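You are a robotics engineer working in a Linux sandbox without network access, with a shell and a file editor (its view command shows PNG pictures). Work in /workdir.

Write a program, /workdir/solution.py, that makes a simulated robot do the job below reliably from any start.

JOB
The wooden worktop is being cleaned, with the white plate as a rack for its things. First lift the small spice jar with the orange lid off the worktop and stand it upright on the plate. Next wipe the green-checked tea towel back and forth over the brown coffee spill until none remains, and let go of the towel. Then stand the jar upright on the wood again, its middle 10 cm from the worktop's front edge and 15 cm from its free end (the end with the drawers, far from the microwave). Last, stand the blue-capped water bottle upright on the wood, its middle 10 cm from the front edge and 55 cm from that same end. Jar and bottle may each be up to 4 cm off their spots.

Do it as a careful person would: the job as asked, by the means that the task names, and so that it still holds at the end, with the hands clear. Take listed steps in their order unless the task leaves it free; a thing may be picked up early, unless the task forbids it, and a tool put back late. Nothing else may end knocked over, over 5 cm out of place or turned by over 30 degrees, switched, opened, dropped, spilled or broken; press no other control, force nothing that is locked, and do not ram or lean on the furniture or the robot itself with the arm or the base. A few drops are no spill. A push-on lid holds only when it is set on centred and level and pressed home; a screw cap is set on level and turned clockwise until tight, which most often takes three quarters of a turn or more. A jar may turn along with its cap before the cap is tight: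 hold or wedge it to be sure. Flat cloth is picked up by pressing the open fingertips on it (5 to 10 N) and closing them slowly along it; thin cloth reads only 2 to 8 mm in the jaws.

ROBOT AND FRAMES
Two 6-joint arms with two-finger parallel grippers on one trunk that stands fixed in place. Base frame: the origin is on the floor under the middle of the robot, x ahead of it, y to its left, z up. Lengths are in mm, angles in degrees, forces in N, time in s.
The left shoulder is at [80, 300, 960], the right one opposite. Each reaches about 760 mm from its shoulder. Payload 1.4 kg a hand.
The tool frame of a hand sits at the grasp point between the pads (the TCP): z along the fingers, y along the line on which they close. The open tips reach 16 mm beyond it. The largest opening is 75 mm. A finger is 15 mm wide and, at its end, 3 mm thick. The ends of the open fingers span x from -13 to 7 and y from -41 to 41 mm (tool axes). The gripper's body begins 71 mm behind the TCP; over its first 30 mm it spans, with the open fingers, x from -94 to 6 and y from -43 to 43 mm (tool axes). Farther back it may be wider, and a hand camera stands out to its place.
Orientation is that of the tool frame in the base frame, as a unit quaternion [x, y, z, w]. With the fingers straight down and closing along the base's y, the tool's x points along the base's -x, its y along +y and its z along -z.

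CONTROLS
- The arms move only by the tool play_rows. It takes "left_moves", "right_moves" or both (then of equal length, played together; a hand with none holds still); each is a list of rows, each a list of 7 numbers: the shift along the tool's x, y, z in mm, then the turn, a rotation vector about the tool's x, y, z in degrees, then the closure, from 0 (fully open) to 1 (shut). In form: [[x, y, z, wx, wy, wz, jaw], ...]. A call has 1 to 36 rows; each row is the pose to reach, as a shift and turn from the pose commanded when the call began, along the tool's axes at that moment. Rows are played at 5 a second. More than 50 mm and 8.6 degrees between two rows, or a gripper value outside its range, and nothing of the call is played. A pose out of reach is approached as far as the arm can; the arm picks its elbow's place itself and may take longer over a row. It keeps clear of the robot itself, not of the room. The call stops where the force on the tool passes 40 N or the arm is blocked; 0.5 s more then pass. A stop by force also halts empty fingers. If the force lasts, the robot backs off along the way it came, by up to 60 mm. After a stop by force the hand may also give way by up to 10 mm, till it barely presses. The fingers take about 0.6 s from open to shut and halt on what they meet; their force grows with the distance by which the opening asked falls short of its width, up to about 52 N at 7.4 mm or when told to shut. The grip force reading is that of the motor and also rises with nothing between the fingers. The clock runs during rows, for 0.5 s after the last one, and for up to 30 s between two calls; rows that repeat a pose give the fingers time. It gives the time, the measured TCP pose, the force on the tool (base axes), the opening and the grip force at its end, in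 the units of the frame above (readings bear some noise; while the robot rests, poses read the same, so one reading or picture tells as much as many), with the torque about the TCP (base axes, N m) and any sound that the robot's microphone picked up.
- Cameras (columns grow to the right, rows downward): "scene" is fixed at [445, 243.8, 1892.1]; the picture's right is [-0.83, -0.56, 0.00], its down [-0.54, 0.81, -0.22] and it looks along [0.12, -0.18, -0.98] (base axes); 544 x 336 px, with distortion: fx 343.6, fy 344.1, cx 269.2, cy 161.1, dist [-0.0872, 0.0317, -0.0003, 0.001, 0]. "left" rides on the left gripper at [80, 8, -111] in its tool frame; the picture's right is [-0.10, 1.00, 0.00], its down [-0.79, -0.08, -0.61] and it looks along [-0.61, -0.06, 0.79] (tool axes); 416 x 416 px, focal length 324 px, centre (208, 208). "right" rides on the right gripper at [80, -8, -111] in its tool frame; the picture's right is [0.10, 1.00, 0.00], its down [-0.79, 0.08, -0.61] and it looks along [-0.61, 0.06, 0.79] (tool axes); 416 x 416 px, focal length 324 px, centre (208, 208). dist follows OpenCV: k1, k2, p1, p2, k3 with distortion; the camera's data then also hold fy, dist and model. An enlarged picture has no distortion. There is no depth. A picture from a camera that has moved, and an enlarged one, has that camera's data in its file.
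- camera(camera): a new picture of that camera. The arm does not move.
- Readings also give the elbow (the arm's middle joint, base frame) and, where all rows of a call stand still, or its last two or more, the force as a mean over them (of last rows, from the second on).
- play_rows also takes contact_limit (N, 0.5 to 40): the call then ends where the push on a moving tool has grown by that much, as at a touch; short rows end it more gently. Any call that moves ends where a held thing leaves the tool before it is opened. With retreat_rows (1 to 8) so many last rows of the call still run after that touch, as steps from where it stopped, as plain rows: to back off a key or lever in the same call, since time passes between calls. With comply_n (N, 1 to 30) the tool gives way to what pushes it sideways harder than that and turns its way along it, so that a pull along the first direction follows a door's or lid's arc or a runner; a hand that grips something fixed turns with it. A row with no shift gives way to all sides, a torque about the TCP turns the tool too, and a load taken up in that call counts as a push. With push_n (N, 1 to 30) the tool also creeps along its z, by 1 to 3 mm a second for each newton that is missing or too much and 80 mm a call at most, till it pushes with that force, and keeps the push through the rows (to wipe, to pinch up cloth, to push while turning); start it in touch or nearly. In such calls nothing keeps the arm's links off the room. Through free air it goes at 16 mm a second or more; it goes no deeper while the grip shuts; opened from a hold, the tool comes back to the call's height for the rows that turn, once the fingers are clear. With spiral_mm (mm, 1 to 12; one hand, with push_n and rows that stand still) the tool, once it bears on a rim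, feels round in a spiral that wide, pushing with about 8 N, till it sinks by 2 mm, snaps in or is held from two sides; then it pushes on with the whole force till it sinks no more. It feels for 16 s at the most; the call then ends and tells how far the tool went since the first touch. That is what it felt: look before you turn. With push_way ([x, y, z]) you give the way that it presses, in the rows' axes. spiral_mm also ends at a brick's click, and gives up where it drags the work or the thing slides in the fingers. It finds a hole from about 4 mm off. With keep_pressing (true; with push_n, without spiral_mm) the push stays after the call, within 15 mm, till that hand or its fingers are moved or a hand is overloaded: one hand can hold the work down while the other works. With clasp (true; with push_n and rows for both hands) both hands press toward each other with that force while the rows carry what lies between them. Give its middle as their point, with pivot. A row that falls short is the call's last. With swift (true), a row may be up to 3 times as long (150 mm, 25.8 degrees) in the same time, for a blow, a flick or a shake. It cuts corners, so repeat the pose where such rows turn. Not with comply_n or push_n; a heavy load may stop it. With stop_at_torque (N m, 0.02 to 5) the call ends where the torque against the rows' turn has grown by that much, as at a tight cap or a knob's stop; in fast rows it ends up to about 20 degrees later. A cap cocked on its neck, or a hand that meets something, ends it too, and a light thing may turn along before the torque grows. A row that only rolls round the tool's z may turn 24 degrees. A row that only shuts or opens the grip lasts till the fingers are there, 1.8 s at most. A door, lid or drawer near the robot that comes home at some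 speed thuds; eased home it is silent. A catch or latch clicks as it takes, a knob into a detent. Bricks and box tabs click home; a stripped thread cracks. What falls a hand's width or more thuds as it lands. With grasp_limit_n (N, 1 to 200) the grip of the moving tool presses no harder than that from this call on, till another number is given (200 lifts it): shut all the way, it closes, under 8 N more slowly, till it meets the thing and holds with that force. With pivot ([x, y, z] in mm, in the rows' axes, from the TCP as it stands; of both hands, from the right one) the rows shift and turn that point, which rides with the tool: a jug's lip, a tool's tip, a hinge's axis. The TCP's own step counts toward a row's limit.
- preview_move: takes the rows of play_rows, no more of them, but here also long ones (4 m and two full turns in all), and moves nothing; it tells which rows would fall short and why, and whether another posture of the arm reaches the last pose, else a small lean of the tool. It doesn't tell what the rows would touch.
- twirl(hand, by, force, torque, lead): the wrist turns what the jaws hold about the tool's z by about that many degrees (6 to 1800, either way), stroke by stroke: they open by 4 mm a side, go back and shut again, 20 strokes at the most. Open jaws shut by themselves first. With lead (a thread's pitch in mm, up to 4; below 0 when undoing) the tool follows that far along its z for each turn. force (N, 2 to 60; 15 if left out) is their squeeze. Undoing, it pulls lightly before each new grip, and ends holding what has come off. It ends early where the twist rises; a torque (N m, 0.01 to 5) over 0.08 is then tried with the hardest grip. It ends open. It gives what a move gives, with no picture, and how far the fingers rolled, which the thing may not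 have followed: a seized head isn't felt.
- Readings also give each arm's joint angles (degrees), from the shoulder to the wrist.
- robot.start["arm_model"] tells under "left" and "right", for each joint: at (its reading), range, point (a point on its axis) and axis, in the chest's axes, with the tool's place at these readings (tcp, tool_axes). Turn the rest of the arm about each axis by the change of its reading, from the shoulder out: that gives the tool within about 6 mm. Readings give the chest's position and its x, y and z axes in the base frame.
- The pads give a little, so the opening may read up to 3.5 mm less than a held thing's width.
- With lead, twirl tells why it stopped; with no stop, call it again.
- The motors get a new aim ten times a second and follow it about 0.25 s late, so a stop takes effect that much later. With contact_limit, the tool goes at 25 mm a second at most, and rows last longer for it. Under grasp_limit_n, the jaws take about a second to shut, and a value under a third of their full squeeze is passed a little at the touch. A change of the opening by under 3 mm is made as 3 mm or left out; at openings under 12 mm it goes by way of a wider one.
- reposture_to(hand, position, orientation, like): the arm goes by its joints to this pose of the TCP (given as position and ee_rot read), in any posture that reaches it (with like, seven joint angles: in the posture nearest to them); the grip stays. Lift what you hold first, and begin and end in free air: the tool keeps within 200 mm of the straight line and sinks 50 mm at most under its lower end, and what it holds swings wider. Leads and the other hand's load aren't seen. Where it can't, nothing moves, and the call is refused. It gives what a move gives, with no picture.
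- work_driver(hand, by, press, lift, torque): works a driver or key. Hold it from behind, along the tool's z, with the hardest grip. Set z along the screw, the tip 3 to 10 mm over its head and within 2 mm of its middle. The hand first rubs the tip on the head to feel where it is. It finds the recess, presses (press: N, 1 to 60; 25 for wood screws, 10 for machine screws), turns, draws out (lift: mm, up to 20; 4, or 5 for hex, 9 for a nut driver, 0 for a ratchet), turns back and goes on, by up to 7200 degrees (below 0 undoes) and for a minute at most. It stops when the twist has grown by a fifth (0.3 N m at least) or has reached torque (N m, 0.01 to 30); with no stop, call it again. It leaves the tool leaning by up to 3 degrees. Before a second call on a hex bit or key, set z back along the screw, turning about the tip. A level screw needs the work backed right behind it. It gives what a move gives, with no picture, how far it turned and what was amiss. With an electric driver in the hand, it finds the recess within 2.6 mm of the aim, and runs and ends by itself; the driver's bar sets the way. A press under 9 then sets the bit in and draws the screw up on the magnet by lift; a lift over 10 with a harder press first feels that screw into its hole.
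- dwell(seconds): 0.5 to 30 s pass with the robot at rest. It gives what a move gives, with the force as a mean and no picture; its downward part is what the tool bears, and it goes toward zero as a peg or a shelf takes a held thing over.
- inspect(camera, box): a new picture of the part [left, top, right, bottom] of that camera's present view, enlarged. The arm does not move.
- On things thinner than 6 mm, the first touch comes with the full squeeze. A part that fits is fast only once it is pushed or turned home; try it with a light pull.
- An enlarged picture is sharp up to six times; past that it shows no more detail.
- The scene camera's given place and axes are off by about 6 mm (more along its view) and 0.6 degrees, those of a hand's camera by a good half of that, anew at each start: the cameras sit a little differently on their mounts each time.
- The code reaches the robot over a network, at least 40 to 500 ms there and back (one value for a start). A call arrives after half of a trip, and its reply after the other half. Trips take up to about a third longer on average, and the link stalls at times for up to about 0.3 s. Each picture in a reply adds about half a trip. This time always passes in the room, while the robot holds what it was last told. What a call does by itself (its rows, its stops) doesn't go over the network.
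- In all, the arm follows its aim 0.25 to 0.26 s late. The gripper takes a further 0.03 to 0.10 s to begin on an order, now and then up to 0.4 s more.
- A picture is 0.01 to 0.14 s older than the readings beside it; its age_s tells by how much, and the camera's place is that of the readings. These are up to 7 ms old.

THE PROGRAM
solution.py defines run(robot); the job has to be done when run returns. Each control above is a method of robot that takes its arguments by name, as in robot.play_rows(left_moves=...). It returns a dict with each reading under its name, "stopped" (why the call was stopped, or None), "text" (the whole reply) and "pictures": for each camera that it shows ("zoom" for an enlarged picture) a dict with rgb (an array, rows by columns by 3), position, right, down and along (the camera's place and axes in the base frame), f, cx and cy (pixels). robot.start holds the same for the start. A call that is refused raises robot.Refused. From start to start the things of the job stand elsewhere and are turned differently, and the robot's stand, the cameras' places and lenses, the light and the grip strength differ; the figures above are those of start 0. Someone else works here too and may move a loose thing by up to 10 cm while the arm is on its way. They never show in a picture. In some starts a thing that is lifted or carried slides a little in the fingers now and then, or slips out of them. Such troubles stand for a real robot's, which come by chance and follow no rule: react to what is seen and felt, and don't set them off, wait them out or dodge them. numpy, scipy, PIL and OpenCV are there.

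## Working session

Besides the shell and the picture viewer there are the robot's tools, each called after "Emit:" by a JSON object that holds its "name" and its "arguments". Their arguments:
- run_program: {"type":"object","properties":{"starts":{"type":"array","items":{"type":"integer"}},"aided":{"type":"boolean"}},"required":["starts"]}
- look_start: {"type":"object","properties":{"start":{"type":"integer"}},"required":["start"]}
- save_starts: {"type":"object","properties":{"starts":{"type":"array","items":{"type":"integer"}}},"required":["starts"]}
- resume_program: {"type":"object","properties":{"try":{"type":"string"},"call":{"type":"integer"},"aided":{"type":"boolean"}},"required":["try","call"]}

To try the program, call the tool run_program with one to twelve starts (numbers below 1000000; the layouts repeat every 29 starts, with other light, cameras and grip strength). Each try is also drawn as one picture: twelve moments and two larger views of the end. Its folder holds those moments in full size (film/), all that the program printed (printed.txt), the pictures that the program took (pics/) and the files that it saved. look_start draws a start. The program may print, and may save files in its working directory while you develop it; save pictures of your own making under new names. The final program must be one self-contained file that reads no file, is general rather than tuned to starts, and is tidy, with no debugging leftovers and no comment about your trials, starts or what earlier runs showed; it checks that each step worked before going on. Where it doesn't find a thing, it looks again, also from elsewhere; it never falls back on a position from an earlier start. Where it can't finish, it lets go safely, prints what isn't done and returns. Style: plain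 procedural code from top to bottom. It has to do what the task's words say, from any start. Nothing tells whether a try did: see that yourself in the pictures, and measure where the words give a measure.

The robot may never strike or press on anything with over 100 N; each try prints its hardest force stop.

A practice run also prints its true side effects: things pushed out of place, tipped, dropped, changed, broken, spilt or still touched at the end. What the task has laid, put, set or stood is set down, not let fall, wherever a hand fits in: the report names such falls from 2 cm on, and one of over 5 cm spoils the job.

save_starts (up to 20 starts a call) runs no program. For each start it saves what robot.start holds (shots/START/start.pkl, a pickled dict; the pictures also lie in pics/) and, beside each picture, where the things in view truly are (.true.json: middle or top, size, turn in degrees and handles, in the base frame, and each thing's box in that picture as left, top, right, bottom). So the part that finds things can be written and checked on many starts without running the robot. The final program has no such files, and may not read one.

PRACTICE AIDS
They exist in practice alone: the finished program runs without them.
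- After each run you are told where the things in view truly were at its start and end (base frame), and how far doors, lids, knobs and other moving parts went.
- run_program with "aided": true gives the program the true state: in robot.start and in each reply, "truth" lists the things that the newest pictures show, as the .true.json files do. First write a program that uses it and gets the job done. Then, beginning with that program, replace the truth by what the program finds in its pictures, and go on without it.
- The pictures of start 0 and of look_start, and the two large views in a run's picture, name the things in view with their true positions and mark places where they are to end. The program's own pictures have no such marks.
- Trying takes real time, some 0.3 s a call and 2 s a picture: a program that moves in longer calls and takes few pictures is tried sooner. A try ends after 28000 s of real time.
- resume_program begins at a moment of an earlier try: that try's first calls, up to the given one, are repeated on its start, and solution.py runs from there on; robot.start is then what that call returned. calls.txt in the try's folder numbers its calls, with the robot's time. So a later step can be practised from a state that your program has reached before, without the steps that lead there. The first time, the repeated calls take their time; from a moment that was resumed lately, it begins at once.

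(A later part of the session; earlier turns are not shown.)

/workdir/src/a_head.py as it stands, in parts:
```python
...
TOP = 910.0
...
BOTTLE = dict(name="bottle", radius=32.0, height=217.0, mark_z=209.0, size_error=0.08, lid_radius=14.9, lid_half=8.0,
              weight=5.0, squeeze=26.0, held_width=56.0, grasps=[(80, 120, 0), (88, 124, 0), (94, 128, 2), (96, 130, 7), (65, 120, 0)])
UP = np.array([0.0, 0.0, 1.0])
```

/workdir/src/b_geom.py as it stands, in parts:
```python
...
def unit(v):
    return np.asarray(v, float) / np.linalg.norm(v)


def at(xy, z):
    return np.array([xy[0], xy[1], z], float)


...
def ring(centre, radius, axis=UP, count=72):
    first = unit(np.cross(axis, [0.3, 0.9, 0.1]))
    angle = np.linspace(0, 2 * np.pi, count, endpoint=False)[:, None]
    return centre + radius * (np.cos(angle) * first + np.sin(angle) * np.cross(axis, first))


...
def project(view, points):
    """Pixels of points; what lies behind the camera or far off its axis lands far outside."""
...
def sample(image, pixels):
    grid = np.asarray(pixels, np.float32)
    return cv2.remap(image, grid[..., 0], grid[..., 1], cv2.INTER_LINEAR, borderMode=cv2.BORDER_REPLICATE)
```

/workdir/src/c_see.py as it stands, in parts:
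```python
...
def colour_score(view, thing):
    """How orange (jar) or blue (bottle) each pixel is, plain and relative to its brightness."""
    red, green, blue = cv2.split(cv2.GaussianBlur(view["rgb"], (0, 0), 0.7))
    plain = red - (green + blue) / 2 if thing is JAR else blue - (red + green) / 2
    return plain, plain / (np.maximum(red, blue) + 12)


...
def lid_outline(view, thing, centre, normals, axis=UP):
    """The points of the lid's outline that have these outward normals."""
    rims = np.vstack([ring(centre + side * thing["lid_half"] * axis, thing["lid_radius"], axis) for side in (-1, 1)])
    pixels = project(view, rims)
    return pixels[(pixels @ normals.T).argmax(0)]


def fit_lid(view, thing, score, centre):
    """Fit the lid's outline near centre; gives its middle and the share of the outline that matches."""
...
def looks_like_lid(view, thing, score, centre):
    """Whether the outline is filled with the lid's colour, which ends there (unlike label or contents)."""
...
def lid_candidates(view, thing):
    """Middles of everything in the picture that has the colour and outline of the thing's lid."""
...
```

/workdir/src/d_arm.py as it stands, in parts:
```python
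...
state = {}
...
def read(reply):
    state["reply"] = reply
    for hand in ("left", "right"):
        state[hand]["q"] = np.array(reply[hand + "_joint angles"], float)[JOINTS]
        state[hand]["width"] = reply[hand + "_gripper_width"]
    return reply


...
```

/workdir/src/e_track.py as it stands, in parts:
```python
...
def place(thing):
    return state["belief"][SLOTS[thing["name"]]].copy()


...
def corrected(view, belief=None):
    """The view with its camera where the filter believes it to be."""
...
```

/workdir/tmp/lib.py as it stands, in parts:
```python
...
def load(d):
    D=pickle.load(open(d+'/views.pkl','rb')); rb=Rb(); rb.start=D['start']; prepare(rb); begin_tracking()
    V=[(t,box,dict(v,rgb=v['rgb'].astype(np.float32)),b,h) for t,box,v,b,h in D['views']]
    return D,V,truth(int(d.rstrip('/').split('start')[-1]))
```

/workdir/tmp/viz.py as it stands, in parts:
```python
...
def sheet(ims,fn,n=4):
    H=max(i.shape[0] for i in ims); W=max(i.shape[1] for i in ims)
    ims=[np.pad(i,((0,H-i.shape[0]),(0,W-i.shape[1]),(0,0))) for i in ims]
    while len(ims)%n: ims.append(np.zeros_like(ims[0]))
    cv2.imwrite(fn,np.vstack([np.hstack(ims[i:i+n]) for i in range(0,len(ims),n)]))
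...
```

```bash
cd /workdir && cat src/g_job.py src/y_steps.py src/z_debug.py; ls; ls tmp
```

```text
# ---------------------------------------------------------------- looking round

# Poses from which the hand cameras overlook the worktop: x, y, z, yaw and pitch.
LOOKOUTS = dict(left=[(340, 300, 1140, 0, 28), (340, 420, 1150, 8, 30), (380, 380, 1170, -25, 38), (380, 150, 1170, -10, 38)],
                right=[(340, -300, 1140, 0, 28), (420, -260, 1160, 32, 38), (360, -170, 1150, 18, 32)])


def facing_toward(position, target):
    """Orientation in which the hand camera sees target below the fingertips."""
    way = target - position
    yaw = np.degrees(np.arctan2(way[1], way[0]))
    return facing(yaw, np.clip(np.degrees(np.arctan2(np.hypot(*way[:2]) + 135, 20 - way[2])) - 16, 36, 70))


def go_to_lookout(hand, number, target=None):
    x, y, z, yaw, pitch = LOOKOUTS[hand][number]
    position = np.array([x, y, z], float)
    travel(hand, position, facing(yaw, pitch) if target is None else facing_toward(position, target))


def raise_hand(hand):
    """Bring the hand up from beside the worktop, drawing it back first."""
    position, orientation = pose(hand)
    yaw = bearing(hand, position)
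    back = at(state[hand]["pivot"], 0) + heading(yaw) * min(265.0, np.linalg.norm(position[:2] - state[hand]["pivot"]))
    move(hand, (at(back, position[2]), orientation), (at(back, 1000), facing(yaw, 20)), (at(back, 1120), facing(yaw, 28)), jaw=0.0)


def survey():
    """Find the things and the worktop's edges, and calibrate both arms on them."""
    look("scene")
    for hand in ("left", "right"):
        raise_hand(hand)
    views = []
    for _ in range(2):
        for hand in ("left", "right"):
            for number in range(len(LOOKOUTS[hand])):
                aimed = hand == "right" and number > 0 and "plate" in state["known"]
                go_to_lookout(hand, number, at(place(PLATE), TOP + 60) if aimed else None)
                for camera in ("scene", hand) if number == 0 else (hand,):
                    look(camera)
                    views.append(state["view"])
        seen = [corrected(view) for view in views]
        front = find_edge(seen, 0, 1, (-350, 400), blocks(12))
        end = front and find_edge(seen, 1, -1, (front + 20, front + 400), blocks(12))
        if end and len(state["known"]) == 3:
            state.update(front=front, end=end)
            return
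    raise Trouble("the worktop's edges, the plate, the jar and the bottle were not all found")


def search(thing):
    """Look for the thing from one place after another until it is seen standing."""
    for camera in ("left", "scene", "right"):
        if look(camera, [thing]):
            return
    for forget in (False, True):
        if forget:
            state["known"].discard(thing["name"])
        for hand in ("left", "right"):
            for number in range(len(LOOKOUTS[hand])):
                go_to_lookout(hand, number, None if forget else at(place(thing), TOP + thing["mark_z"]))
                if look(hand, [thing]) or look("scene", [thing]):
                    return
    raise Trouble(f"the {thing['name']} is not seen standing anywhere")


# ---------------------------------------------------------------- moving the jar and the bottle

LIFT = 35.0      # a thing is carried this high over the wood, which clears the plate's rim


def standoff(position, yaw, pitch, back):
    return position - back * heading(yaw) + 0.3 * back * UP, facing(yaw, pitch)


def best_yaw(hand, thing, xy, grip_height, pitch):
    """The yaw in which the hand comes to a thing standing at xy with most room, and that room."""
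    position = at(xy, floor_at(xy) + grip_height)
    options = []
    for swing in (0, 12, -12, 25, -25, 40, -40):
        yaw = bearing(hand, xy) + swing
        if all(reachable(hand, position + shift, facing(yaw, pitch)) for shift in (0 * UP, 20 * UP, -60 * heading(yaw))):
            room = min(clearance(*standoff(position, yaw, pitch, back), blocks(without=thing)) for back in (0, 35, 70, 110))
            options.append((min(room, 20) - 0.1 * abs(swing), yaw))
            if room > 20:
                break
    return max(options)[::-1] if options else (None, -np.inf)


def plan_grasp(thing, target):
    """Hand, yaw, pitch and grip that suit both where the thing stands and its target."""
    options = []
    for hand in ("left", "right"):
        for rank, (pitch, grip_height, short) in enumerate(thing["grasps"]):
            source = place(thing) - short * heading(bearing(hand, place(thing)))[:2]
            yaw, room = best_yaw(hand, thing, source, grip_height, pitch)
            if yaw is not None:
                room = min(room, best_yaw(hand, thing, target, grip_height, pitch)[1])
                options.append((room - rank, dict(hand=hand, yaw=yaw, pitch=pitch, grip_height=grip_height, short=short)))
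                if room > 15:
                    return options[-1][1]
    room, grasp = max(options, key=lambda option: option[0], default=(-np.inf, None))
    if room < -15:
        raise Trouble(f"no hand can take the {thing['name']} to its place")
    return grasp


def grasp_pose(thing, grasp, back):
    position = at(place(thing), floor_at(place(thing)) + grasp["grip_height"]) - grasp["short"] * heading(grasp["yaw"])
    return standoff(position, grasp["yaw"], grasp["pitch"], back)


def draw_back(hand, yaw, pitch, distance):
    move(hand, standoff(chain(hand, state[hand]["aim"])[0], yaw, pitch, distance), speed=80)


def pick_up(thing, grasp):
    """Close in on the thing, looking at every step, and grip it; says whether it is held."""
    hand, planned, last = grasp["hand"], place(thing), thing["radius"] + 35
    travel(hand, *grasp_pose(thing, grasp, last + 115), jaw=0.0)
    for back in (last + 50, last, last, 0):
        found = thing["name"] in look(hand, [thing])
        if np.linalg.norm(place(thing) - planned) > 18 or not (found or back == 0 or look("scene", [thing])):
            draw_back(hand, grasp["yaw"], grasp["pitch"], 0 if back > last else 50)
            return False
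        if not move(hand, grasp_pose(thing, grasp, back), speed=70):
            draw_back(hand, grasp["yaw"], grasp["pitch"], 70)
            return False
        if back <= last:
            settle(hand, (4.0, 1.5, 4.0))
    grip(hand, 1.0, thing["squeeze"])
    if abs(state[hand]["width"] + 2 - 2 * thing["radius"]) > 7:
        grip(hand, 0.0)
        draw_back(hand, grasp["yaw"], grasp["pitch"], 110)
        return False
    position, orientation = pose(hand)
    grasp.update(foot=orientation.T @ (at(place(thing), floor_at(place(thing))) - position), tilt=facing(grasp["yaw"], 0).T @ orientation)
    state["held"] = thing
    return True


def grip(hand, jaw, limit=None):
    options = dict(grasp_limit_n=limit) if limit else {}
    play(hand, [state[hand]["command"]] * 4, np.r_[np.linspace(state[hand]["jaw"], jaw, 4)[1:], jaw], **options)


def still_holds(hand, thing):
    return state[hand]["width"] > 2 * thing["radius"] - 10


def carry(thing, grasp, target):
    """Lift the held thing and bring it over the target, stopping where it slips."""
    hand = grasp["hand"]
    position, start = pose(hand)
    level = TOP + LIFT - (start @ grasp["foot"])[2]
    if not move(hand, (at(position, level), start), speed=25, push=thing["weight"] * UP):
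        return
    if not settle(hand, (10.0, 10.0, 3.0)) and state["reply"]["stopped"]:
        return
    yaw = best_yaw(hand, thing, target, grasp["grip_height"], grasp["pitch"])[0]
    orientation = facing(grasp["yaw"] if yaw is None else yaw, 0) @ grasp["tilt"]
    detours = [reach * heading(angle) for reach in (40, 80, 130) for angle in range(0, 360, 45)]
    if move(hand, *route(hand, at(target - (orientation @ grasp["foot"])[:2], level), orientation, detours), speed=50):
        settle(hand, (4.0, 3.0, 6.0))


def set_down(thing, grasp):
    """Lower the thing in small steps until it stands, let go, and draw the hand back."""
    hand = grasp["hand"]
    position, orientation = chain(hand, state[hand]["aim"])[:2]
    foot = orientation @ grasp["foot"]
    lowest = floor_at(position + foot) - foot[2] - 15
    while still_holds(hand, thing) and position[2] > lowest and pose(hand)[0][2] < position[2] + 6:
        position = position - 5 * UP
        if not move(hand, (position, orientation), speed=25):
            position = pose(hand)[0]
    position = at(position, pose(hand)[0][2])
    move(hand, (position - 2 * UP, orientation), speed=25, push=np.zeros(3))
    grip(hand, 0.0)
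    state["held"] = None
    set_place(thing, position + foot, 8.0)
    yaw = np.degrees(np.arctan2(orientation[1, 2], orientation[0, 2]))
    move(hand, (position - (thing["radius"] + 85) * (heading(yaw) - 0.3 * UP), orientation), speed=70)


def stand(thing, target_of, tolerance):
    """Stand the thing upright at target_of(), and see that it stands there."""
    for _ in range(7):
        search(thing)
        if np.linalg.norm(place(thing) - target_of()) < tolerance:
            return
        grasp = plan_grasp(thing, target_of())
        if pick_up(thing, grasp):
            carry(thing, grasp, target_of())
            set_down(thing, grasp)
    raise Trouble(f"the {thing['name']} could not be brought to its place")


def rack_spot():
    """A place on the plate's floor beside the bottle."""
    away = place(PLATE) - place(BOTTLE)
    way = unit(away + 5 * unit(state["left"]["pivot"] - place(PLATE)))
    return place(PLATE) + way * np.clip(73 - np.linalg.norm(away), 0, 50)


def spot(from_front, from_end):
    return np.array([state["front"] + from_front, state["end"] - from_end])


# ---------------------------------------------------------------- wiping

PRESS = 7.0


def cloth_pose(xy, pitch=42.0, roll=0.0, rise=0.0):
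    """Pose of the right hand with its fingertips on the cloth at xy."""
    orientation = facing(bearing("right", xy), pitch, roll)
    return at(xy, TOP + 5 + rise) - 16 * orientation[:, 2], orientation


def pinch_point(view):
    """A place well inside the towel, near its front left corner, or None."""
    places, cloth = find_towel(corrected(view), state["front"], blocks(10))
    depth = 3.0 * ndimage.distance_transform_edt(np.pad(cloth, 1))[1:-1, 1:-1]
    if depth.max() < 25:
        return None
    inside = places[depth >= min(48.0, 0.8 * depth.max())][:, :2]
    return inside[np.argmax(inside[:, 1] - inside[:, 0])]


def take_towel():
    """Pinch the towel; gives the place where it was pinched."""
    for attempt in range(6):
        go_to_lookout("right", attempt % len(LOOKOUTS["right"]))
        point = pinch_point(snap("right"))
        if point is None:
            point = pinch_point(snap("scene"))
        for _ in range(3):
            if point is None:
                break
            travel("right", at(point, TOP + 150) - 130 * heading(bearing("right", point)), facing(bearing("right", point), 30), jaw=0.0)
            planned, point = point, pinch_point(snap("right"))
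            if point is not None and np.linalg.norm(point - planned) < 25:
                break
        if point is None:
            continue
        move("right", cloth_pose(point, rise=35))
        move("right", cloth_pose(point), speed=50)
        move("right", cloth_pose(point), push=-PRESS * UP)
        play("right", [state["right"]["command"]] * 12, np.r_[np.linspace(0.1, 1, 10), 1, 1])
        if state["right"]["width"] > 1.5:
            return point
        release_towel()
    raise Trouble("the towel could not be picked up")


def release_towel():
    position, orientation = chain("right", state["right"]["aim"])[:2]
    move("right", (position + 4 * UP, orientation), push=np.zeros(3))
    grip("right", 0.0)
    yaw = bearing("right", position)
    move("right", (position + 50 * UP - 15 * heading(yaw), orientation), (position + 130 * UP - 130 * heading(yaw), facing(yaw, 30)))


def locate_spill():
    for hand in ("right", "left"):
        for number in range(len(LOOKOUTS[hand]))[::-1]:
            go_to_lookout(hand, number)
            pools = [find_spill(corrected(snap(camera)), state["front"], blocks(12)) for camera in (hand, "scene")]
            if max(map(len, pools)) > 250:
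                return pools[0] if len(pools[0]) > 0.8 * len(pools[1]) else pools[1]
    raise Trouble("the spill was not found")


def wipe_lanes(stains, rest):
    """Rub back and forth over the stains in lanes; says whether the towel stayed in the fingers."""
    low, high = stains.min(0), stains.max(0)
    lanes = np.linspace(low[0], high[0], int((high[0] - low[0]) / 14) + 2)
    ends = np.array([[x, stains[abs(stains[:, 0] - x) < 25 + abs(stains[:, 0] - x).min(), 1].max() + 20] for x in lanes])
    for pitch, roll in ((42, 0), (46, 20), (50, 45), (53, 60)):
        if all(reachable("right", *cloth_pose(end, pitch, roll)) for end in ends):
            break
    for end in [*ends, *ends[::-1]]:
        for side, corner in ((-1, [end[0], low[1] - 55]), (1, end)):
            drag = np.array([0, side * state["drag"], -PRESS])
            move("right", cloth_pose(corner, pitch, roll), speed=110, push=drag)
            trail = side * (chain("right", state["right"]["aim"])[0] - pose("right")[0])[1]
            state["drag"] = np.clip(state["drag"] + 0.05 * trail, 1, 6)
            if state["right"]["width"] < 1.0:
                return False
    move("right", cloth_pose([lanes[0], low[1] - 55]), cloth_pose(rest), speed=110, push=[0, -state["drag"], -PRESS])
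    return state["right"]["width"] > 1.0


def watch(stains):
    """Enlarged pictures of the stains' surroundings."""
    views = []
    corners = np.array([at([x, y], TOP) for x in (stains[:, 0].min() - 40, stains[:, 0].max() + 40)
                        for y in (stains[:, 1].min() - 80, stains[:, 1].max() + 50)])
    for camera in ("left", "scene"):
        view = corrected(snap(camera))
        pixels = np.clip(project(view, corners), 0, view["rgb"].shape[1::-1])
        if np.ptp(pixels, axis=0).min() > 20:
            views.append(corrected(snap(camera, [int(v) for v in (*pixels.min(0), *pixels.max(0))])))
    return views


def wipe():
    spill = locate_spill()
    middle = spill.mean(0)
    yaw = bearing("left", middle)
    travel("left", at(middle, 1180) - 290 * heading(yaw + 5), facing(yaw + 5, 34))
    watch(spill)
    state["drag"] = 3.3
    origin = take_towel()
    for _ in range(2):
        wipe_lanes(spill, origin - [0, 60])
        watch(spill)
    move("right", cloth_pose(origin), speed=80, push=[0, state["drag"], -PRESS])
    release_towel()
    go_to_lookout("right", -1)
    watch(spill)


# ---------------------------------------------------------------- the job

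def run(robot):
    prepare(robot)
    begin_tracking()
    try:
        survey()
        stand(JAR, rack_spot, 20)
        wipe()
        stand(JAR, lambda: spot(100, 150), 20)
        stand(BOTTLE, lambda: spot(100, 550), 20)
        go_to_lookout("left", -1)
    except (Trouble, robot.Refused) as trouble:
        print("Not done:", trouble)
DEBUG_STEPS = "survey search plan_grasp pick_up carry set_down take_towel release_towel locate_spill wipe_lanes pinch_point".split()


# ---- debugging wrappers
import pickle, traceback
np.set_printoptions(precision=1, suppress=True, linewidth=200)
LOG = open("log.txt", "w")
def say(*a):
    print("%6.1f" % state["reply"]["time"], *a, file=LOG); LOG.flush()
def brief(x):
    if isinstance(x, dict): return x.get("name") or ("view" if "rgb" in x else {k: (round(v, 1) if isinstance(v, float) else v) for k, v in x.items() if not isinstance(v, np.ndarray)})
    if isinstance(x, np.ndarray): return x if x.size < 5 else "arr%s" % (x.shape,)
    if isinstance(x, (list, tuple)): return [brief(v) for v in x][:4]
    if callable(x): return ""
    return x
def wrap(name, after=None):
    f = globals()[name]
    def g(*a, **k):
        if not after: say(">", name, *[brief(x) for x in a])
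        r = f(*a, **k)
        if after: after(r, *a, **k)
        else: say("<", name, brief(r))
        return r
    globals()[name] = g
def after_move(r, hand, *a, **k):
    arm = state[hand]; g, G, _ = chain(hand, arm["aim"]); p, R = pose(hand); rep = state["reply"]
    say("   mv", hand[0], r, "aim", g, "err", p - g, turn_of(R @ G.T), "F", rep[hand + "_force"], "w", arm["width"], rep[hand + "_grip_force"], rep["stopped"] or "", rep.get("sound") or "")
def after_play(r, hand, *a, **k):
    t = state["reply"]["text"]
    if not r or "sound" in t or "heard" in t: say("   !!", t[:400].replace("\n", " | ")); print("!!", state["reply"]["time"], state["held"] and state["held"]["name"], (state["reply"]["stopped"] or t[t.find("chest axes"):][60:])[:70])
def after_look(r, cam, *a):
    say("   look", cam, sorted(r), *[place(t) for t in (JAR, BOTTLE, PLATE)], state[cam]["offsets"] if cam != "scene" else "")
VIEWS = []
def after_snap(r, cam, box=None):
    VIEWS.append((state["reply"]["time"], box, dict(r, rgb=r["rgb"].astype(np.uint8)), state["belief"].copy(), state["held"] and state["held"]["name"]))
for n in DEBUG_STEPS: wrap(n)
wrap("move", after_move); wrap("settle", after_move); wrap("grip", after_move); wrap("play", after_play); wrap("look", after_look); wrap("snap", after_snap)
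_carry, _set_down = carry, set_down
def carry(thing, grasp, target):
    snap(grasp["hand"]); _carry(thing, grasp, target); snap(grasp["hand"])
_run = run
def run(robot):
    try:
        _run(robot)
    except Exception:
        print(traceback.format_exc()[-900:])
    print("front/end", state.get("front"), state.get("end"), *[place(t) for t in (JAR, BOTTLE, PLATE)])
    pickle.dump(dict(views=VIEWS, start={k: v for k, v in robot.start.items() if k != "pictures"}, front=state.get("front"), end=state.get("end")), open("views.pkl", "wb"))
__pycache__
build.sh
pics
runs
shots
solution.py
src
start0
tmp
cols.py
exp1.py
exp2.py
fake.py
fit.py
held.py
kin.py
lay.py
lib.py
lib0.py
m0.png
m18.png
m27.png
m36.png
m9.png
mont.py
pics.py
replay.py
t1.py
t2.py
t3.py
t4.py
tarm.py
tdet.py
tips.py
tmiss.py
tres.py
ttrack.py
v.png
v2.png
v_bottle.png
v_jar.png
viz.py
wipes.py
```

```bash
cd /workdir && cat tmp/lib.py tmp/replay.py tmp/tmiss.py tmp/pics.py tmp/wipes.py tmp/held.py; ls runs; ls runs/* | head -60
```

```text
import pickle,sys,time,json,glob,re
sys.path.insert(0,'/workdir/tmp')
for f in('a_head','b_geom','c_see','d_arm','e_track','f_plan','g_job'): exec(open(f'/workdir/src/{f}.py').read())
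from viz import sheet
np.set_printoptions(precision=1,suppress=True,linewidth=190)
class Rb: pass
def truth(s):
    T={}
    for k in(s%29,s%29+29):
        for f in glob.glob(f'/workdir/shots/{k}/pics/*.true.json'):
            for x in json.load(open(f))['things']: T.setdefault(x['name'],x)
    t={k:np.array(T[n]['centre'][:2]) for k,n in(('jar','spice jar'),('bottle','water bottle'),('plate','side plate')) if n in T}
    t['front']=T['counter worktop']['top'][0]-308; t['end']=T['counter worktop']['top'][1]+850
    return t
def load(d):
    D=pickle.load(open(d+'/views.pkl','rb')); rb=Rb(); rb.start=D['start']; prepare(rb); begin_tracking()
    V=[(t,box,dict(v,rgb=v['rgb'].astype(np.float32)),b,h) for t,box,v,b,h in D['views']]
    return D,V,truth(int(d.rstrip('/').split('start')[-1]))
exec(open('tmp/lib.py').read())
D,V,T=load(sys.argv[1]); tmax=float(sys.argv[2]); 
for i,(t,box,v,b,held) in enumerate(V):
    if t>tmax or box: continue
    snap=lambda c,box=None:v
    got=look(v['camera'])
    print(i,t,v['camera'],sorted(got),*[place(x)-T[x['name']] for x in(JAR,BOTTLE,PLATE)],state['belief'][SLOTS[v['camera']]][:6])
    if 'plate' not in got and v['camera']!='scene':
        w=corrected(v); c,sh=fit_plate(w,at(T['plate'],929)); print('      plate',c-at(T['plate'],929),round(sh,2),unit(w['at']-c)[2].round(2),plate_candidates(w))
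exec(open('tmp/lib.py').read())
th=BOTTLE if sys.argv[1]=='bottle' else JAR; ims=[]; n=0
for d in sys.argv[2:]:
    D,V,T=load(d)
    for t,box,v,b,held in V:
        if box or held or t<8: continue
        state['belief']=b; state['known']={'plate'}; w=corrected(v,b); xy=place(th); X=at(xy,floor_at(xy)+th['mark_z']); m=project(w,X)
        if not in_frame(w,m,8): continue
        if sample(w['rgb'],m[None,None]).max()<70: continue
        n+=1; r=w['f'][0]*th['lid_radius']/np.linalg.norm(X-w['at'])
        cs=[c for c in lid_candidates(w,th) if np.linalg.norm(project(w,c)-m)<r*1.5]
        ok=[c for c in cs if np.linalg.norm(project(w,c)-m)<3+.1*r and abs(np.log(np.linalg.norm(c-w['at'])/np.linalg.norm(X-w['at'])))<.15]
        if ok: continue
        up=unit(project(w,X+5*UP)-m+1e-6); side=np.array([-up[1],up[0]]); R=max(r*2.5,8); g=np.linspace(-R,R,90)
        im=sample(w['rgb'],m+g[None,:,None]*side-g[:,None,None]*up)[:,:,::-1].astype(np.uint8).copy(); im=np.pad(im,((12,0),(0,2),(0,0)))
        cv2.putText(im,'%s %d %s r%d %d'%(d.split('start')[-1],t,v['camera'][0],r,len(cs)),(0,9),0,.33,(0,255,255),1); ims.append(im)
print(len(ims),'missed of',n); sheet(ims[:100],'tmp/v.png',20)
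import sys,glob,cv2,numpy as np
sys.path.insert(0,'/workdir/tmp')
from viz import sheet
d=sys.argv[1]; kinds=sys.argv[2].split(',') if len(sys.argv)>2 else ['left','right','zoom','scene']
lo=int(sys.argv[3]) if len(sys.argv)>3 else 1; hi=int(sys.argv[4]) if len(sys.argv)>4 else 9999
n=int(sys.argv[5]) if len(sys.argv)>5 else 4
ims=[]
for f in sorted(glob.glob(d+'/pics/*.png')):
    b=f.split('/')[-1][:-4]; k=b.split('_')[1]; i=int(b.split('_')[0])
    if k in kinds and lo<=i<=hi:
        im=cv2.imread(f)
        if k in('left','right'): im=im[::-1,::-1].copy()
        s=416/max(im.shape[:2]); im=cv2.resize(im,None,fx=s,fy=s,interpolation=cv2.INTER_AREA) if s!=1 else im
        cv2.putText(im,b,(4,16),0,.55,(0,0,255),2); ims.append(im)
sheet(ims,'/workdir/tmp/v.png',n); print(len(ims))
exec(open('tmp/lib.py').read())
ims=[]
for d in sys.argv[1:]:
    D,V,T=load(d); row=[]
    for t,box,v,b,held in V:
        if not box: continue
        w=corrected(v,b)
        pl,c,seen=top_view(w,(T['front']+10,T['end']-700),(T['front']+200,T['end']-470),910,1.0)
        im=c[::-1,::-1,::-1].astype(np.uint8).copy(); cv2.putText(im,'%s %s %d'%(d.split('start')[-1],v['camera'],t),(2,12),0,.45,(255,0,0),1); row.append(im)
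    row=row[-8:]; ims+=row+[0*row[0]]*(8-len(row))
sheet(ims,'tmp/v.png',8)
exec(open('tmp/lib.py').read())
ims=[]
for d in sys.argv[2:]:
    D,V,T=load(d)
    for t,box,v,b,held in V:
        if held==sys.argv[1] and v['camera']!='scene':
            im=v['rgb'][::-1,::-1,::-1].astype(np.uint8)[:,60:-60].copy(); im=cv2.resize(im,None,fx=.8,fy=.8,interpolation=cv2.INTER_AREA); cv2.putText(im,'%s %d'%(d.split('start')[-1],t),(2,12),0,.5,(0,255,255),1); ims.append(im)
sheet(ims,'tmp/v.png',8)
002_start1
004_start0
005_start1
006_start10
007_start0
007_start11
007_start12
007_start2
008_start3
009_start1
010_start1
011_start1
012_start0
012_start1
012_start2
012_start3
runs/002_start1:
pics

runs/004_start0:
calls.txt
film
film.png
log.pkl
pics
printed.txt
solution.py

runs/005_start1:
calls.txt
film
film.png
log.pkl
pics
printed.txt
solution.py

runs/006_start10:
calls.txt
data.pkl
film
film.png
log.pkl
pics
printed.txt
solution.py

runs/007_start0:
calls.txt
film
film.png
log.pkl
pics
printed.txt
solution.py

runs/007_start11:
calls.txt
film
film.png
log.pkl
pics
printed.txt
solution.py

runs/007_start12:
calls.txt
film
film.png
log.pkl
pics
printed.txt
solution.py

runs/007_start2:
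calls.txt
```

View /workdir/runs/012_start0/film.png

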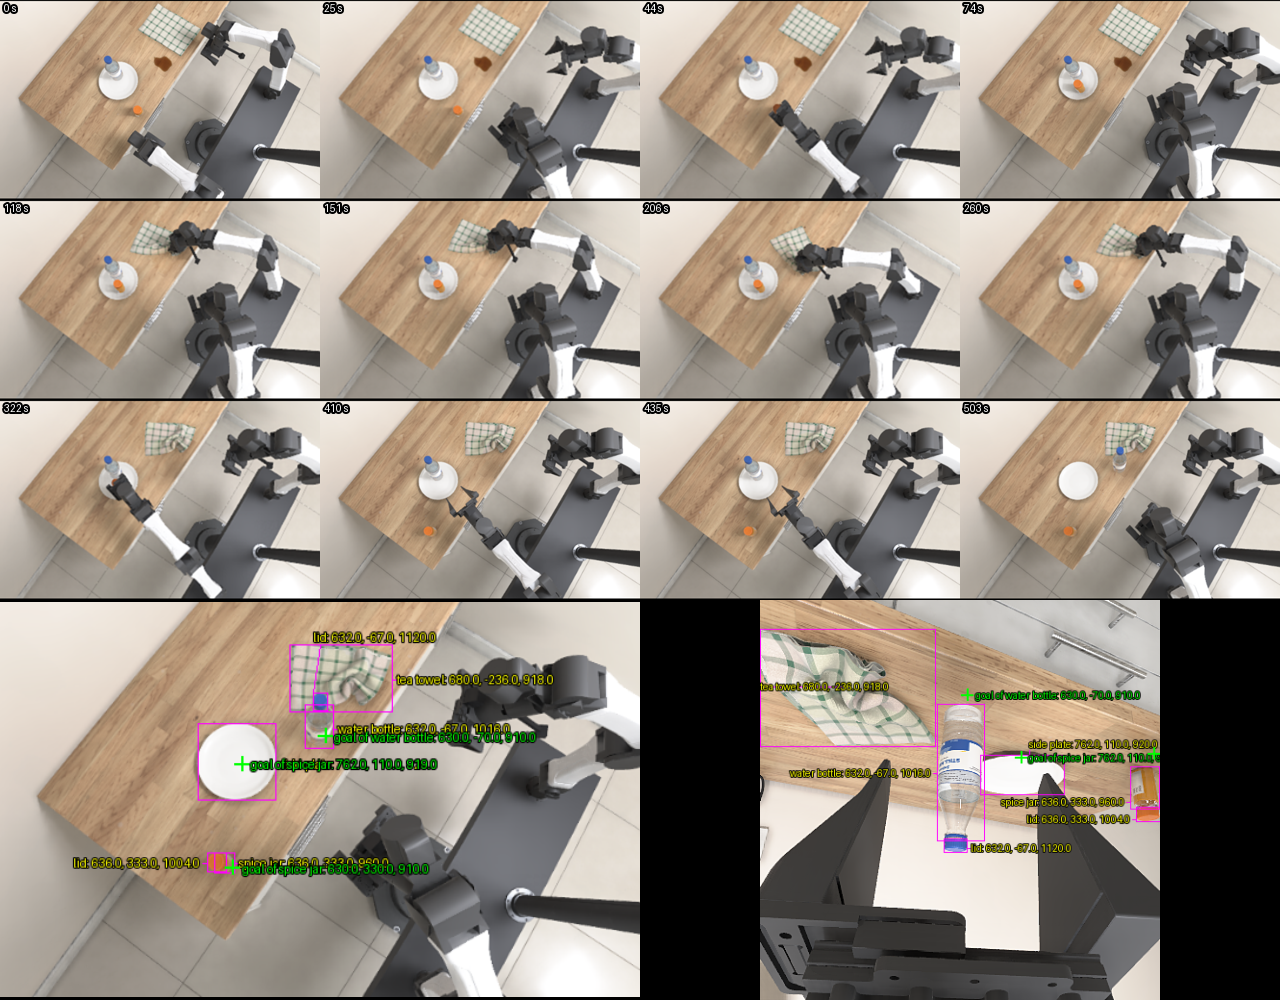

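```bash
cd /workdir && grep -n -A60 "plan_grasp bottle" runs/012_start0/log.txt | cut -c1-220 | head -70; cat runs/012_start0/printed.txt
```

```text
204: 349.3 > plan_grasp bottle [635.6 -69.8]
205- 349.3 < plan_grasp {'hand': 'left', 'yaw': -16.0, 'pitch': 94, 'grip_height': 128, 'short': 2}
206- 349.3 > pick_up bottle {'hand': 'left', 'yaw': -16.0, 'pitch': 94, 'grip_height': 128, 'short': 2}
207- 352.4    mv l True aim [ 612.2  141.5 1098.6] err [-0.8 -3.7 -0.7] [-0.1 -0.2 -0.4] F [-2.7, 1.1, 1.9] w 75.0 0.2  
208- 352.4    look left [] [636.4 334.1] [789.   90.8] [767.5 111.6] [ 0.6  0.1  0.2 -0.   2.2  1.8]
209- 352.4    look scene ['bottle'] [636.4 334.1] [788.9  90.8] [767.5 111.6] 
210- 355.3    mv l True aim [ 674.5  123.7 1079.1] err [-1.3 -5.8  0.7] [ 0.   0.2 -0.7] F [-6.0, 2.2, -0.3] w 75.0 0.1  
211- 355.3    look left ['bottle'] [635.9 334.5] [788.9  90.6] [767.6 111.6] [ 0.5  0.   0.3 -0.1  2.2  1.7]
212- 357.5    mv l True aim [ 722.6  109.7 1064.1] err [-1.1 -3.9  0.8] [ 0.1 -0.1 -0.5] F [-5.2, 1.3, 0.2] w 75.0 0.0  
213- 363.1    mv l False aim [ 722.6  109.7 1064.1] err [-0.   3.2 -2.2] [0.2 0.4 0.4] F [7.1, -2.0, -0.8] w 75.0 0.1  
214- 363.1    look left ['bottle'] [635.5 334. ] [788.1  91.1] [766.9 111.8] [ 0.7  0.1  0.2 -0.1  2.3  1.7]
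215- 364.9    mv l True aim [ 721.8  110.1 1064.1] err [ 1.1  3.1 -2.4] [0.2 0.5 0.5] F [5.2, -1.8, -1.3] w 75.0 0.1  
216- 368.3    mv l True aim [ 721.8  110.1 1064.1] err [0.4 1.2 0. ] [ 0.1 -0.1 -0.2] F [8.7, -3.1, 1.2] w 75.0 0.0  
217- 368.3    look left ['bottle'] [635.4 333.9] [787.8  91.2] [766.7 111.8] [0.7 0.1 0.2 0.1 2.3 1.7]
218- 370.8    mv l True aim [ 785.8   91.8 1044. ] err [1.  3.9 1.9] [ 0.1 -0.1  0.1] F [-15.4, 4.1, -0.8] w 75.0 0.1  
219- 371.9    mv l True aim [ 785.8   91.8 1044. ] err [-0.1 -0.7  0.6] [ 0.1 -0.1 -0.1] F [-3.7, 1.1, 1.6] w 75.0 0.0  
220- 374.6    mv l None aim [ 785.8   91.8 1044. ] err [-0.5 -3.5 -0.3] [-0.1 -0.5 -0. ] F [-4.2, 1.5, 1.1] w 54.8 26.5  
221- 376.3    mv l None aim [ 785.8   91.8 1044. ] err [-0.5 -3.2 -1.6] [-0.  -0.3  0.1] F [-4.7, 1.7, -0.7] w 74.8 0.0  
222- 379.0    mv l True aim [ 680.1  122.1 1077. ] err [-1.4 -1.4 -3.3] [0.2 0.3 0.1] F [9.4, -2.7, -0.3] w 74.8 0.1  
223- 379.0 < pick_up False
224- 379.0 > search bottle
225- 379.0    look left ['bottle'] [635.  333.9] [787.4  91.3] [766.4 111.9] [ 0.7  0.1  0.1 -0.   2.6  1.6]
226- 379.0 < search None
227: 379.0 > plan_grasp bottle [635.6 -69.8]
228- 379.0 < plan_grasp {'hand': 'left', 'yaw': -16.0, 'pitch': 94, 'grip_height': 128, 'short': 2}
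229- 379.0 > pick_up bottle {'hand': 'left', 'yaw': -16.0, 'pitch': 94, 'grip_height': 128, 'short': 2}
230- 381.0    mv l True aim [ 610.6  142.  1098.6] err [ 0.1 -3.5 -0.4] [-0.1 -0.1 -0.1] F [4.2, -0.3, 0.3] w 74.8 0.0  
231- 381.0    look left [] [635.  333.9] [787.4  91.3] [766.4 111.9] [ 0.7  0.1  0.1 -0.   2.6  1.6]
232- 381.0    look scene ['bottle'] [635.  333.9] [787.4  91.3] [766.5 111.8] 
233- 383.8    mv l True aim [ 673.   124.1 1079.1] err [-0.6 -3.4  0.9] [-0.  -0.3 -0. ] F [-5.5, 2.2, -0.4] w 74.8 0.1  
234- 383.8    look left ['bottle'] [634.8 333.9] [787.   91.3] [766.2 111.9] [ 0.7  0.1  0.1 -0.1  2.7  1.6]
235- 386.1    mv l True aim [ 720.7  110.4 1064.1] err [-1.8 -3.9  0.7] [ 0.1 -0.1 -0.3] F [-8.7, 2.7, -0.5] w 74.8 0.0  
236- 389.5    mv l True aim [ 720.7  110.4 1064.1] err [ 0.1  1.  -3.2] [0.  0.4 0. ] F [-5.6, 1.9, 0.1] w 74.8 0.0  
237- 389.5    look left ['bottle'] [634.6 333.9] [787.   91.4] [766.2 111.9] [ 0.8  0.1  0.1 -0.2  2.7  1.5]
238- 391.2    mv l True aim [ 720.7  110.4 1064.1] err [ 0.4  1.5 -2.8] [ 0.1  0.3 -0.1] F [-5.6, 0.7, 0.6] w 74.8 0.1  
239- 392.3    mv l True aim [ 720.7  110.4 1064.1] err [ 0.  -1.5 -0.2] [ 0.1  0.1 -0.2] F [-7.2, 1.8, -0.7] w 74.8 0.1  
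240- 392.3    look left [] [634.6 333.9] [787.   91.4] [766.2 111.9] [ 0.8  0.1  0.1 -0.2  2.7  1.5]
241- 394.9    mv l True aim [ 785.1   92.  1044. ] err [-0.2 -2.9  0.2] [ 0.  -0.  -0.3] F [-13.3, 3.4, -1.5] w 74.8 0.1  
242- 400.5    mv l False aim [ 785.1   92.  1044. ] err [0.6 1.7 3.2] [ 0.  -0.1 -0.1] F [-8.5, 0.9, -3.9] w 74.8 0.0  
243- 403.4    mv l None aim [ 785.1   92.  1044. ] err [0.3 1.3 3.7] [-0.2  0.3 -0.2] F [-4.4, -0.1, 0.0] w 54.8 26.0  
244- 405.1    mv l None aim [ 785.1   92.  1044. ] err [0.1 1.2 5. ] [-0.3  0.2 -0.2] F [-0.7, 0.2, -1.6] w 74.8 0.1  
245- 407.9    mv l True aim [ 679.3  122.3 1077. ] err [ 0.8  3.  -5.5] [-0.2  0.5 -0. ] F [5.6, -2.3, -0.3] w 74.8 0.1  
246- 407.9 < pick_up False
247- 407.9 > search bottle
248- 407.9    look left ['bottle'] [634.5 333.9] [786.9  91.4] [766. 112.] [ 0.8  0.1  0.1 -0.   2.6  1.5]
249- 407.9 < search None
250: 407.9 > plan_grasp bottle [635.6 -69.8]
251- 407.9 < plan_grasp {'hand': 'left', 'yaw': -16.0, 'pitch': 94, 'grip_height': 128, 'short': 2}
252- 407.9 > pick_up bottle {'hand': 'left', 'yaw': -16.0, 'pitch': 94, 'grip_height': 128, 'short': 2}
253- 409.8    mv l True aim [ 610.   142.2 1098.6] err [-0.1  0.2 -3.1] [-0.3  0.3 -0.1] F [6.1, -1.7, -0.3] w 74.8 0.1  
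254- 409.8    look left [] [634.5 333.9] [786.8  91.4] [766.  111.9] [ 0.8  0.1  0.1 -0.   2.6  1.4]
255- 409.8    look scene ['bottle'] [634.5 333.9] [786.8  91.4] [766.1 111.9] 
256- 412.6    mv l True aim [ 672.4  124.3 1079.1] err [ 0.6  2.2 -2.1] [-0.3  0.   0. ] F [-6.0, 0.6, 0.2] w 74.8 0.0  
257- 412.6    look left ['bottle'] [634.3 333.9] [786.5  91.5] [765.8 112. ] [ 0.8  0.1  0.1 -0.1  2.6  1.4]
258- 415.0    mv l True aim [ 720.2  110.5 1064.1] err [1.2 2.7 0.5] [-0.4 -0.1  0.2] F [-6.9, 1.4, -0.6] w 74.8 0.2  
259- 419.6    mv l True aim [ 720.2  110.5 1064.1] err [ 0.4  1.3 -2.4] [ 0.   0.5 -0.1] F [-2.9, 0.3, -1.7] w 74.8 0.0  
260- 419.6    look left ['bottle'] [634.1 333.8] [786.2  91.6] [765.5 112. ] [ 0.8  0.1  0.1 -0.1  2.6  1.4]
261- 421.3    mv l True aim [ 719.8  110.6 1064.1] err [ 0.8  1.2 -2.5] [ 0.   0.5 -0. ] F [0.6, 0.4, -2.0] w 74.8 0.1  
262- 421.3    mv l True aim [ 719.8  110.6 1064.1] err [ 0.8  1.2 -2.5] [ 0.   0.5 -0. ] F [0.6, 0.4, -2.0] w 74.8 0.1  
263- 421.3    look left ['bottle'] [633.9 333.8] [785.9  91.7] [765.2 112.1] [ 0.9  0.1  0.  -0.1  2.6  1.4]
264- 423.8    mv l True aim [ 783.9   92.2 1044. ] err [0.7 2.7 2.3] [-0.2 -0.3  0.1] F [-11.5, 3.9, -0.5] w 74.8 0.0  
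265- 424.9    mv l True aim [ 783.9   92.2 1044. ] err [-0.1 -0.4 -0.2] [-0.1  0.3  0. ] F [-6.5, 2.5, 0.7] w 74.8 0.0  
266- 427.4    mv l None aim [ 783.9   92.2 1044. ] err [-0.6 -3.1 -1.1] [-0.1  0.3  0.2] F [-5.6, 2.3, -0.1] w 54.8 26.4  
267- 429.6    mv l None aim [ 783.9   92.2 1044. ] err [-0.4 -1.8 -1.1] [-0.1  0.2  0.3] F [-0.8, 0.7, 0.0] w 74.8 0.0  
268- 432.4    mv l True aim [ 678.2  122.6 1077. ] err [-0.4 -3.8 -5.1] [-0.2  0.5  0. ] F [6.6, -1.2, 0.3] w 74.8 0.1  
269- 432.4 < pick_up False
270- 432.4 > search bottle
271- 432.4    look left ['bottle'] [633.8 333.8] [785.9  91.7] [765.2 112.1] [ 0.9  0.1  0.  -0.   2.9  1.3]
272- 432.4 < search None
273: 432.4 > plan_grasp bottle [635.6 -69.8]
front/end 535.5645822706026 480.2202627751943 [633.7 333.6] [629.4 -65.3] [764.8 112. ]
```

```bash
cd /workdir && python3 tmp/replay.py runs/012_start3 60 | cut -c1-200 | head -40; python3 tmp/tmiss.py bottle runs/012_start*
```

```text
0 0.0 scene ['jar'] [26.9 39.4] [-715.  -90.] [-690. -110.] [-0.  -1.2 -0.3  0.2 -0.   0. ]
1 8.7 scene ['jar'] [27.2 39.9] [-715.  -90.] [-690. -110.] [-0.  -1.3 -0.3  0.2 -0.   0. ]
2 8.7 left ['plate'] [27.2 39.9] [-715.  -90.] [ 8.8 12.6] [ 0.  -0.1 -0.1 -0.2 -0.1  0.1]
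3 11.8 left [] [27.2 39.9] [-715.  -90.] [ 9.  12.5] [ 0.  -0.1 -0.1 -0.2 -0.1  0.1]
      plate [26.4  7.9 -8.5] 0.47 0.44 []
4 14.8 left ['bottle'] [27.2 39.9] [17.1 -4.3] [14.   2.1] [-0.  -0.1 -0.1 -0.2 -1.1  0.2]
      plate [ 5.7 -4.3  3.5] 0.82 0.44 []
5 17.9 left ['bottle', 'jar', 'plate'] [0.5 1.4] [-7.4  5.6] [4.8 0.1] [-0.4 -0.3 -0.2  0.  -0.9 -2.2]
6 19.9 scene ['jar'] [1.1 2.9] [-6.4  7.4] [5.6 2. ] [-0.1  1.2 -2.8 -0.1 -0.1 -0. ]
7 19.9 right [] [1.1 2.9] [-6.4  7.4] [5.6 2. ] [0. 0. 0. 0. 0. 0.]
      plate [0. 0. 0.] 0.0 0.39 []
8 24.2 right ['bottle', 'jar'] [4.2 4.9] [4.8 9.1] [12.  5.] [-0.1 -0.6 -0.5 -1.9  0.1 -3. ]
      plate [2.8 2.4 4.9] 0.93 0.36 []
9 26.6 right ['bottle', 'jar'] [7.4 4.8] [7.4 8.8] [14.9  4.8] [ 0.6 -0.6 -0.6 -2.7  0.6 -2. ]
      plate [8.  6.  3.4] 0.9 0.35 []
10 26.6 left ['bottle', 'jar', 'plate'] [7.2 4.6] [6.9 8.5] [13.7  4.4] [-1.   0.1 -0.2 -0.7 -0.9 -2.3]
11 30.5 left ['bottle', 'jar'] [4.4 6.1] [2.6 9.5] [10.1  5.7] [-0.9 -0.4  0.5 -0.7 -0.9 -2.5]
      plate [5.5 8.3 3.5] 0.76 0.15 []
12 33.2 left ['bottle', 'jar'] [4.6 6.9] [ 3.8 10.8] [11.  7.] [-0.9 -0.4  0.6 -0.6 -0.8 -2.4]
      plate [5.4 8.8 3. ] 0.75 0.13 []
13 35.8 left ['bottle', 'jar'] [4.9 6.8] [ 4.1 10.5] [11.3  6.9] [-0.9 -0.3  0.6 -0.6 -0.9 -2.5]
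      plate [4.7 8.9 3.3] 0.72 0.11 []
14 37.7 left ['bottle', 'jar'] [4.9 7. ] [ 4.3 10.7] [11.4  7. ] [-0.9 -0.3  0.6 -0.6 -0.9 -2.5]
      plate [5.4 8.9 3. ] 0.72 0.11 []
15 43.1 left ['jar'] [5.2 7.2] [ 4.9 11.3] [12.   7.6] [-0.8 -0.2  0.5 -0.6 -0.8 -2.3]
      plate [-4.   8.9  3.7] 0.53 0.07 []
16 50.1 left [] [5.2 7.2] [ 4.9 11.3] [12.   7.6] [-0.8 -0.2  0.5 -0.6 -0.8 -2.3]
      plate [-0.7  3.7  5.7] 0.36 0.29 []
51 missed of 187
```

View /workdir/tmp/v.png

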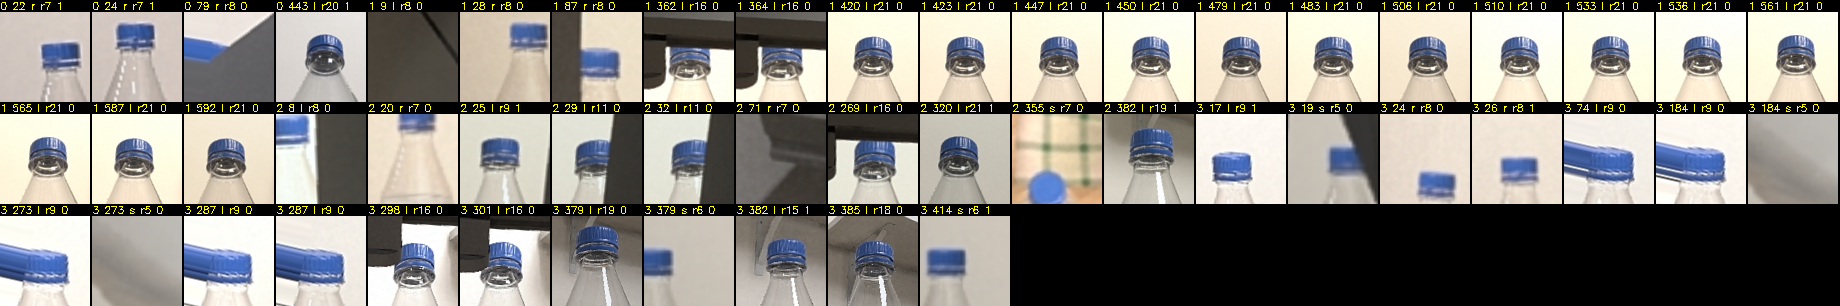

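```bash
cd /workdir && cat > tmp/tcap.py <<'EOF'
exec(open('tmp/lib.py').read())
ims=[]
for d,ts in (('runs/012_start1',(420,447,561)),('runs/012_start3',(379,382,385,298)),('runs/012_start2',(320,382,269)),('runs/012_start0',(443,))):
    D,V,T=load(d)
    for t,box,v,b,held in V:
        if int(t) in ts and v['camera']=='left':
            state['belief']=b; w=corrected(v,b); X=at(place(BOTTLE),TOP+6+209)
            plain,rel=colour_score(w,BOTTLE)
            c,share=fit_lid(w,BOTTLE,plain,X)
            m=project(w,c)
            normals = ring(np.zeros(3), 1.0, count=24)[:, :2]
            spokes = lid_outline(w, BOTTLE, c, normals) - m
            upward = normals @ unit(project(w, c + 5 * UP) - m + 1e-6)
            within = np.array([m + k * spokes[upward > 0.45] for k in (0.45, 0.6, 0.75)])
            inside=sample(plain,within); outside = sample(plain, np.array([m + k * spokes + 2 * normals for k in (1.3, 1.6, 1.9)]))
            print(d,t,c-X,round(share,2),looks_like_lid(w,BOTTLE,plain,c),'in',np.percentile(inside,[10,50]),'out',np.median(outside),np.sort(outside[:,upward>-.6].ravel())[-3],[x-X for x in lid_candidates(w,BOTTLE)])
            x0,y0=(m-50).astype(int)
            for img in (w['rgb'][:,:,::-1],np.dstack([plain*2+60]*3),np.dstack([((rel>.25)&(plain>25))*255.]*3)):
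                im=np.pad(np.clip(img,0,255).astype(np.uint8),((60,60),(60,60),(0,0)))[y0+60:y0+160,x0+60:x0+160]
                im=cv2.resize(im,None,fx=2,fy=2,interpolation=cv2.INTER_NEAREST)
                for p in m+spokes: cv2.circle(im,tuple(((p-[x0,y0]+.5)*2).astype(int)),1,(0,0,255),-1)
                for p in within.reshape(-1,2): cv2.circle(im,tuple(((p-[x0,y0]+.5)*2).astype(int)),1,(0,255,0),-1)
                ims.append(im)
sheet(ims,'tmp/v.png',9)
EOF
python3 tmp/tcap.py
```

```text
runs/012_start1 420.2 [-13.    4.2 -10.1] 0.9 True in [20.6 42.9] out -29.513927 -22.187187 [array([ 440. , -260.9, -136.1])]
runs/012_start1 447.2 [-12.1   2.5  -8.8] 0.97 True in [22.9 41.2] out -30.193377 -23.431932 [array([ 449.2, -273.7, -135. ])]
runs/012_start1 561.9 [ 0.3 -3.3  3.7] 0.77 True in [25.9 51. ] out -24.34275 -15.7314205 []
runs/012_start3 298.5 [-39.2  25.9 -32.5] 0.58 False in [-5.9 50.6] out -6.445259 0.39558315 [array([ 1328.4, -1107.8,     0.4])]
runs/012_start3 379.7 [-27.7  19.7 -18.9] 0.52 False in [-2.6 -0.5] out -9.256002 58.721146 []
runs/012_start3 382.5 [-12.3   3.4  -5.5] 0.97 True in [57.3 67. ] out -10.319101 -6.0700183 [array([-11. ,   2.3,  -4.9])]
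runs/012_start3 385.2 [-0.8 -0.9 -3.4] 0.52 True in [50.2 56.2] out -13.434633 -9.301944 []
runs/012_start2 269.8 [-5.2  0.1 -3.9] 0.45 True in [39.4 61.7] out -13.463641 -5.4587607 [array([ 500.6, -239.4, -107.6])]
runs/012_start2 320.1 [-15.9   8.6 -11. ] 1.0 True in [24.3 42.2] out -14.144466 -13.404987 [array([-15.1,   8.4, -10.2]), array([ 296.9, -131.9, -136.7])]
runs/012_start2 382.2 [-30.1  16.7  -7.9] 0.9 True in [44.6 63.1] out -16.011059 -14.248302 [array([-27.7,  15.3,  -6.7])]
runs/012_start0 443.6 [ 3.4 -5.   8.3] 0.74 True in [39.2 48.6] out -5.8900414 -4.9928093 [array([ 6.6, -6. , 11.8])]
```

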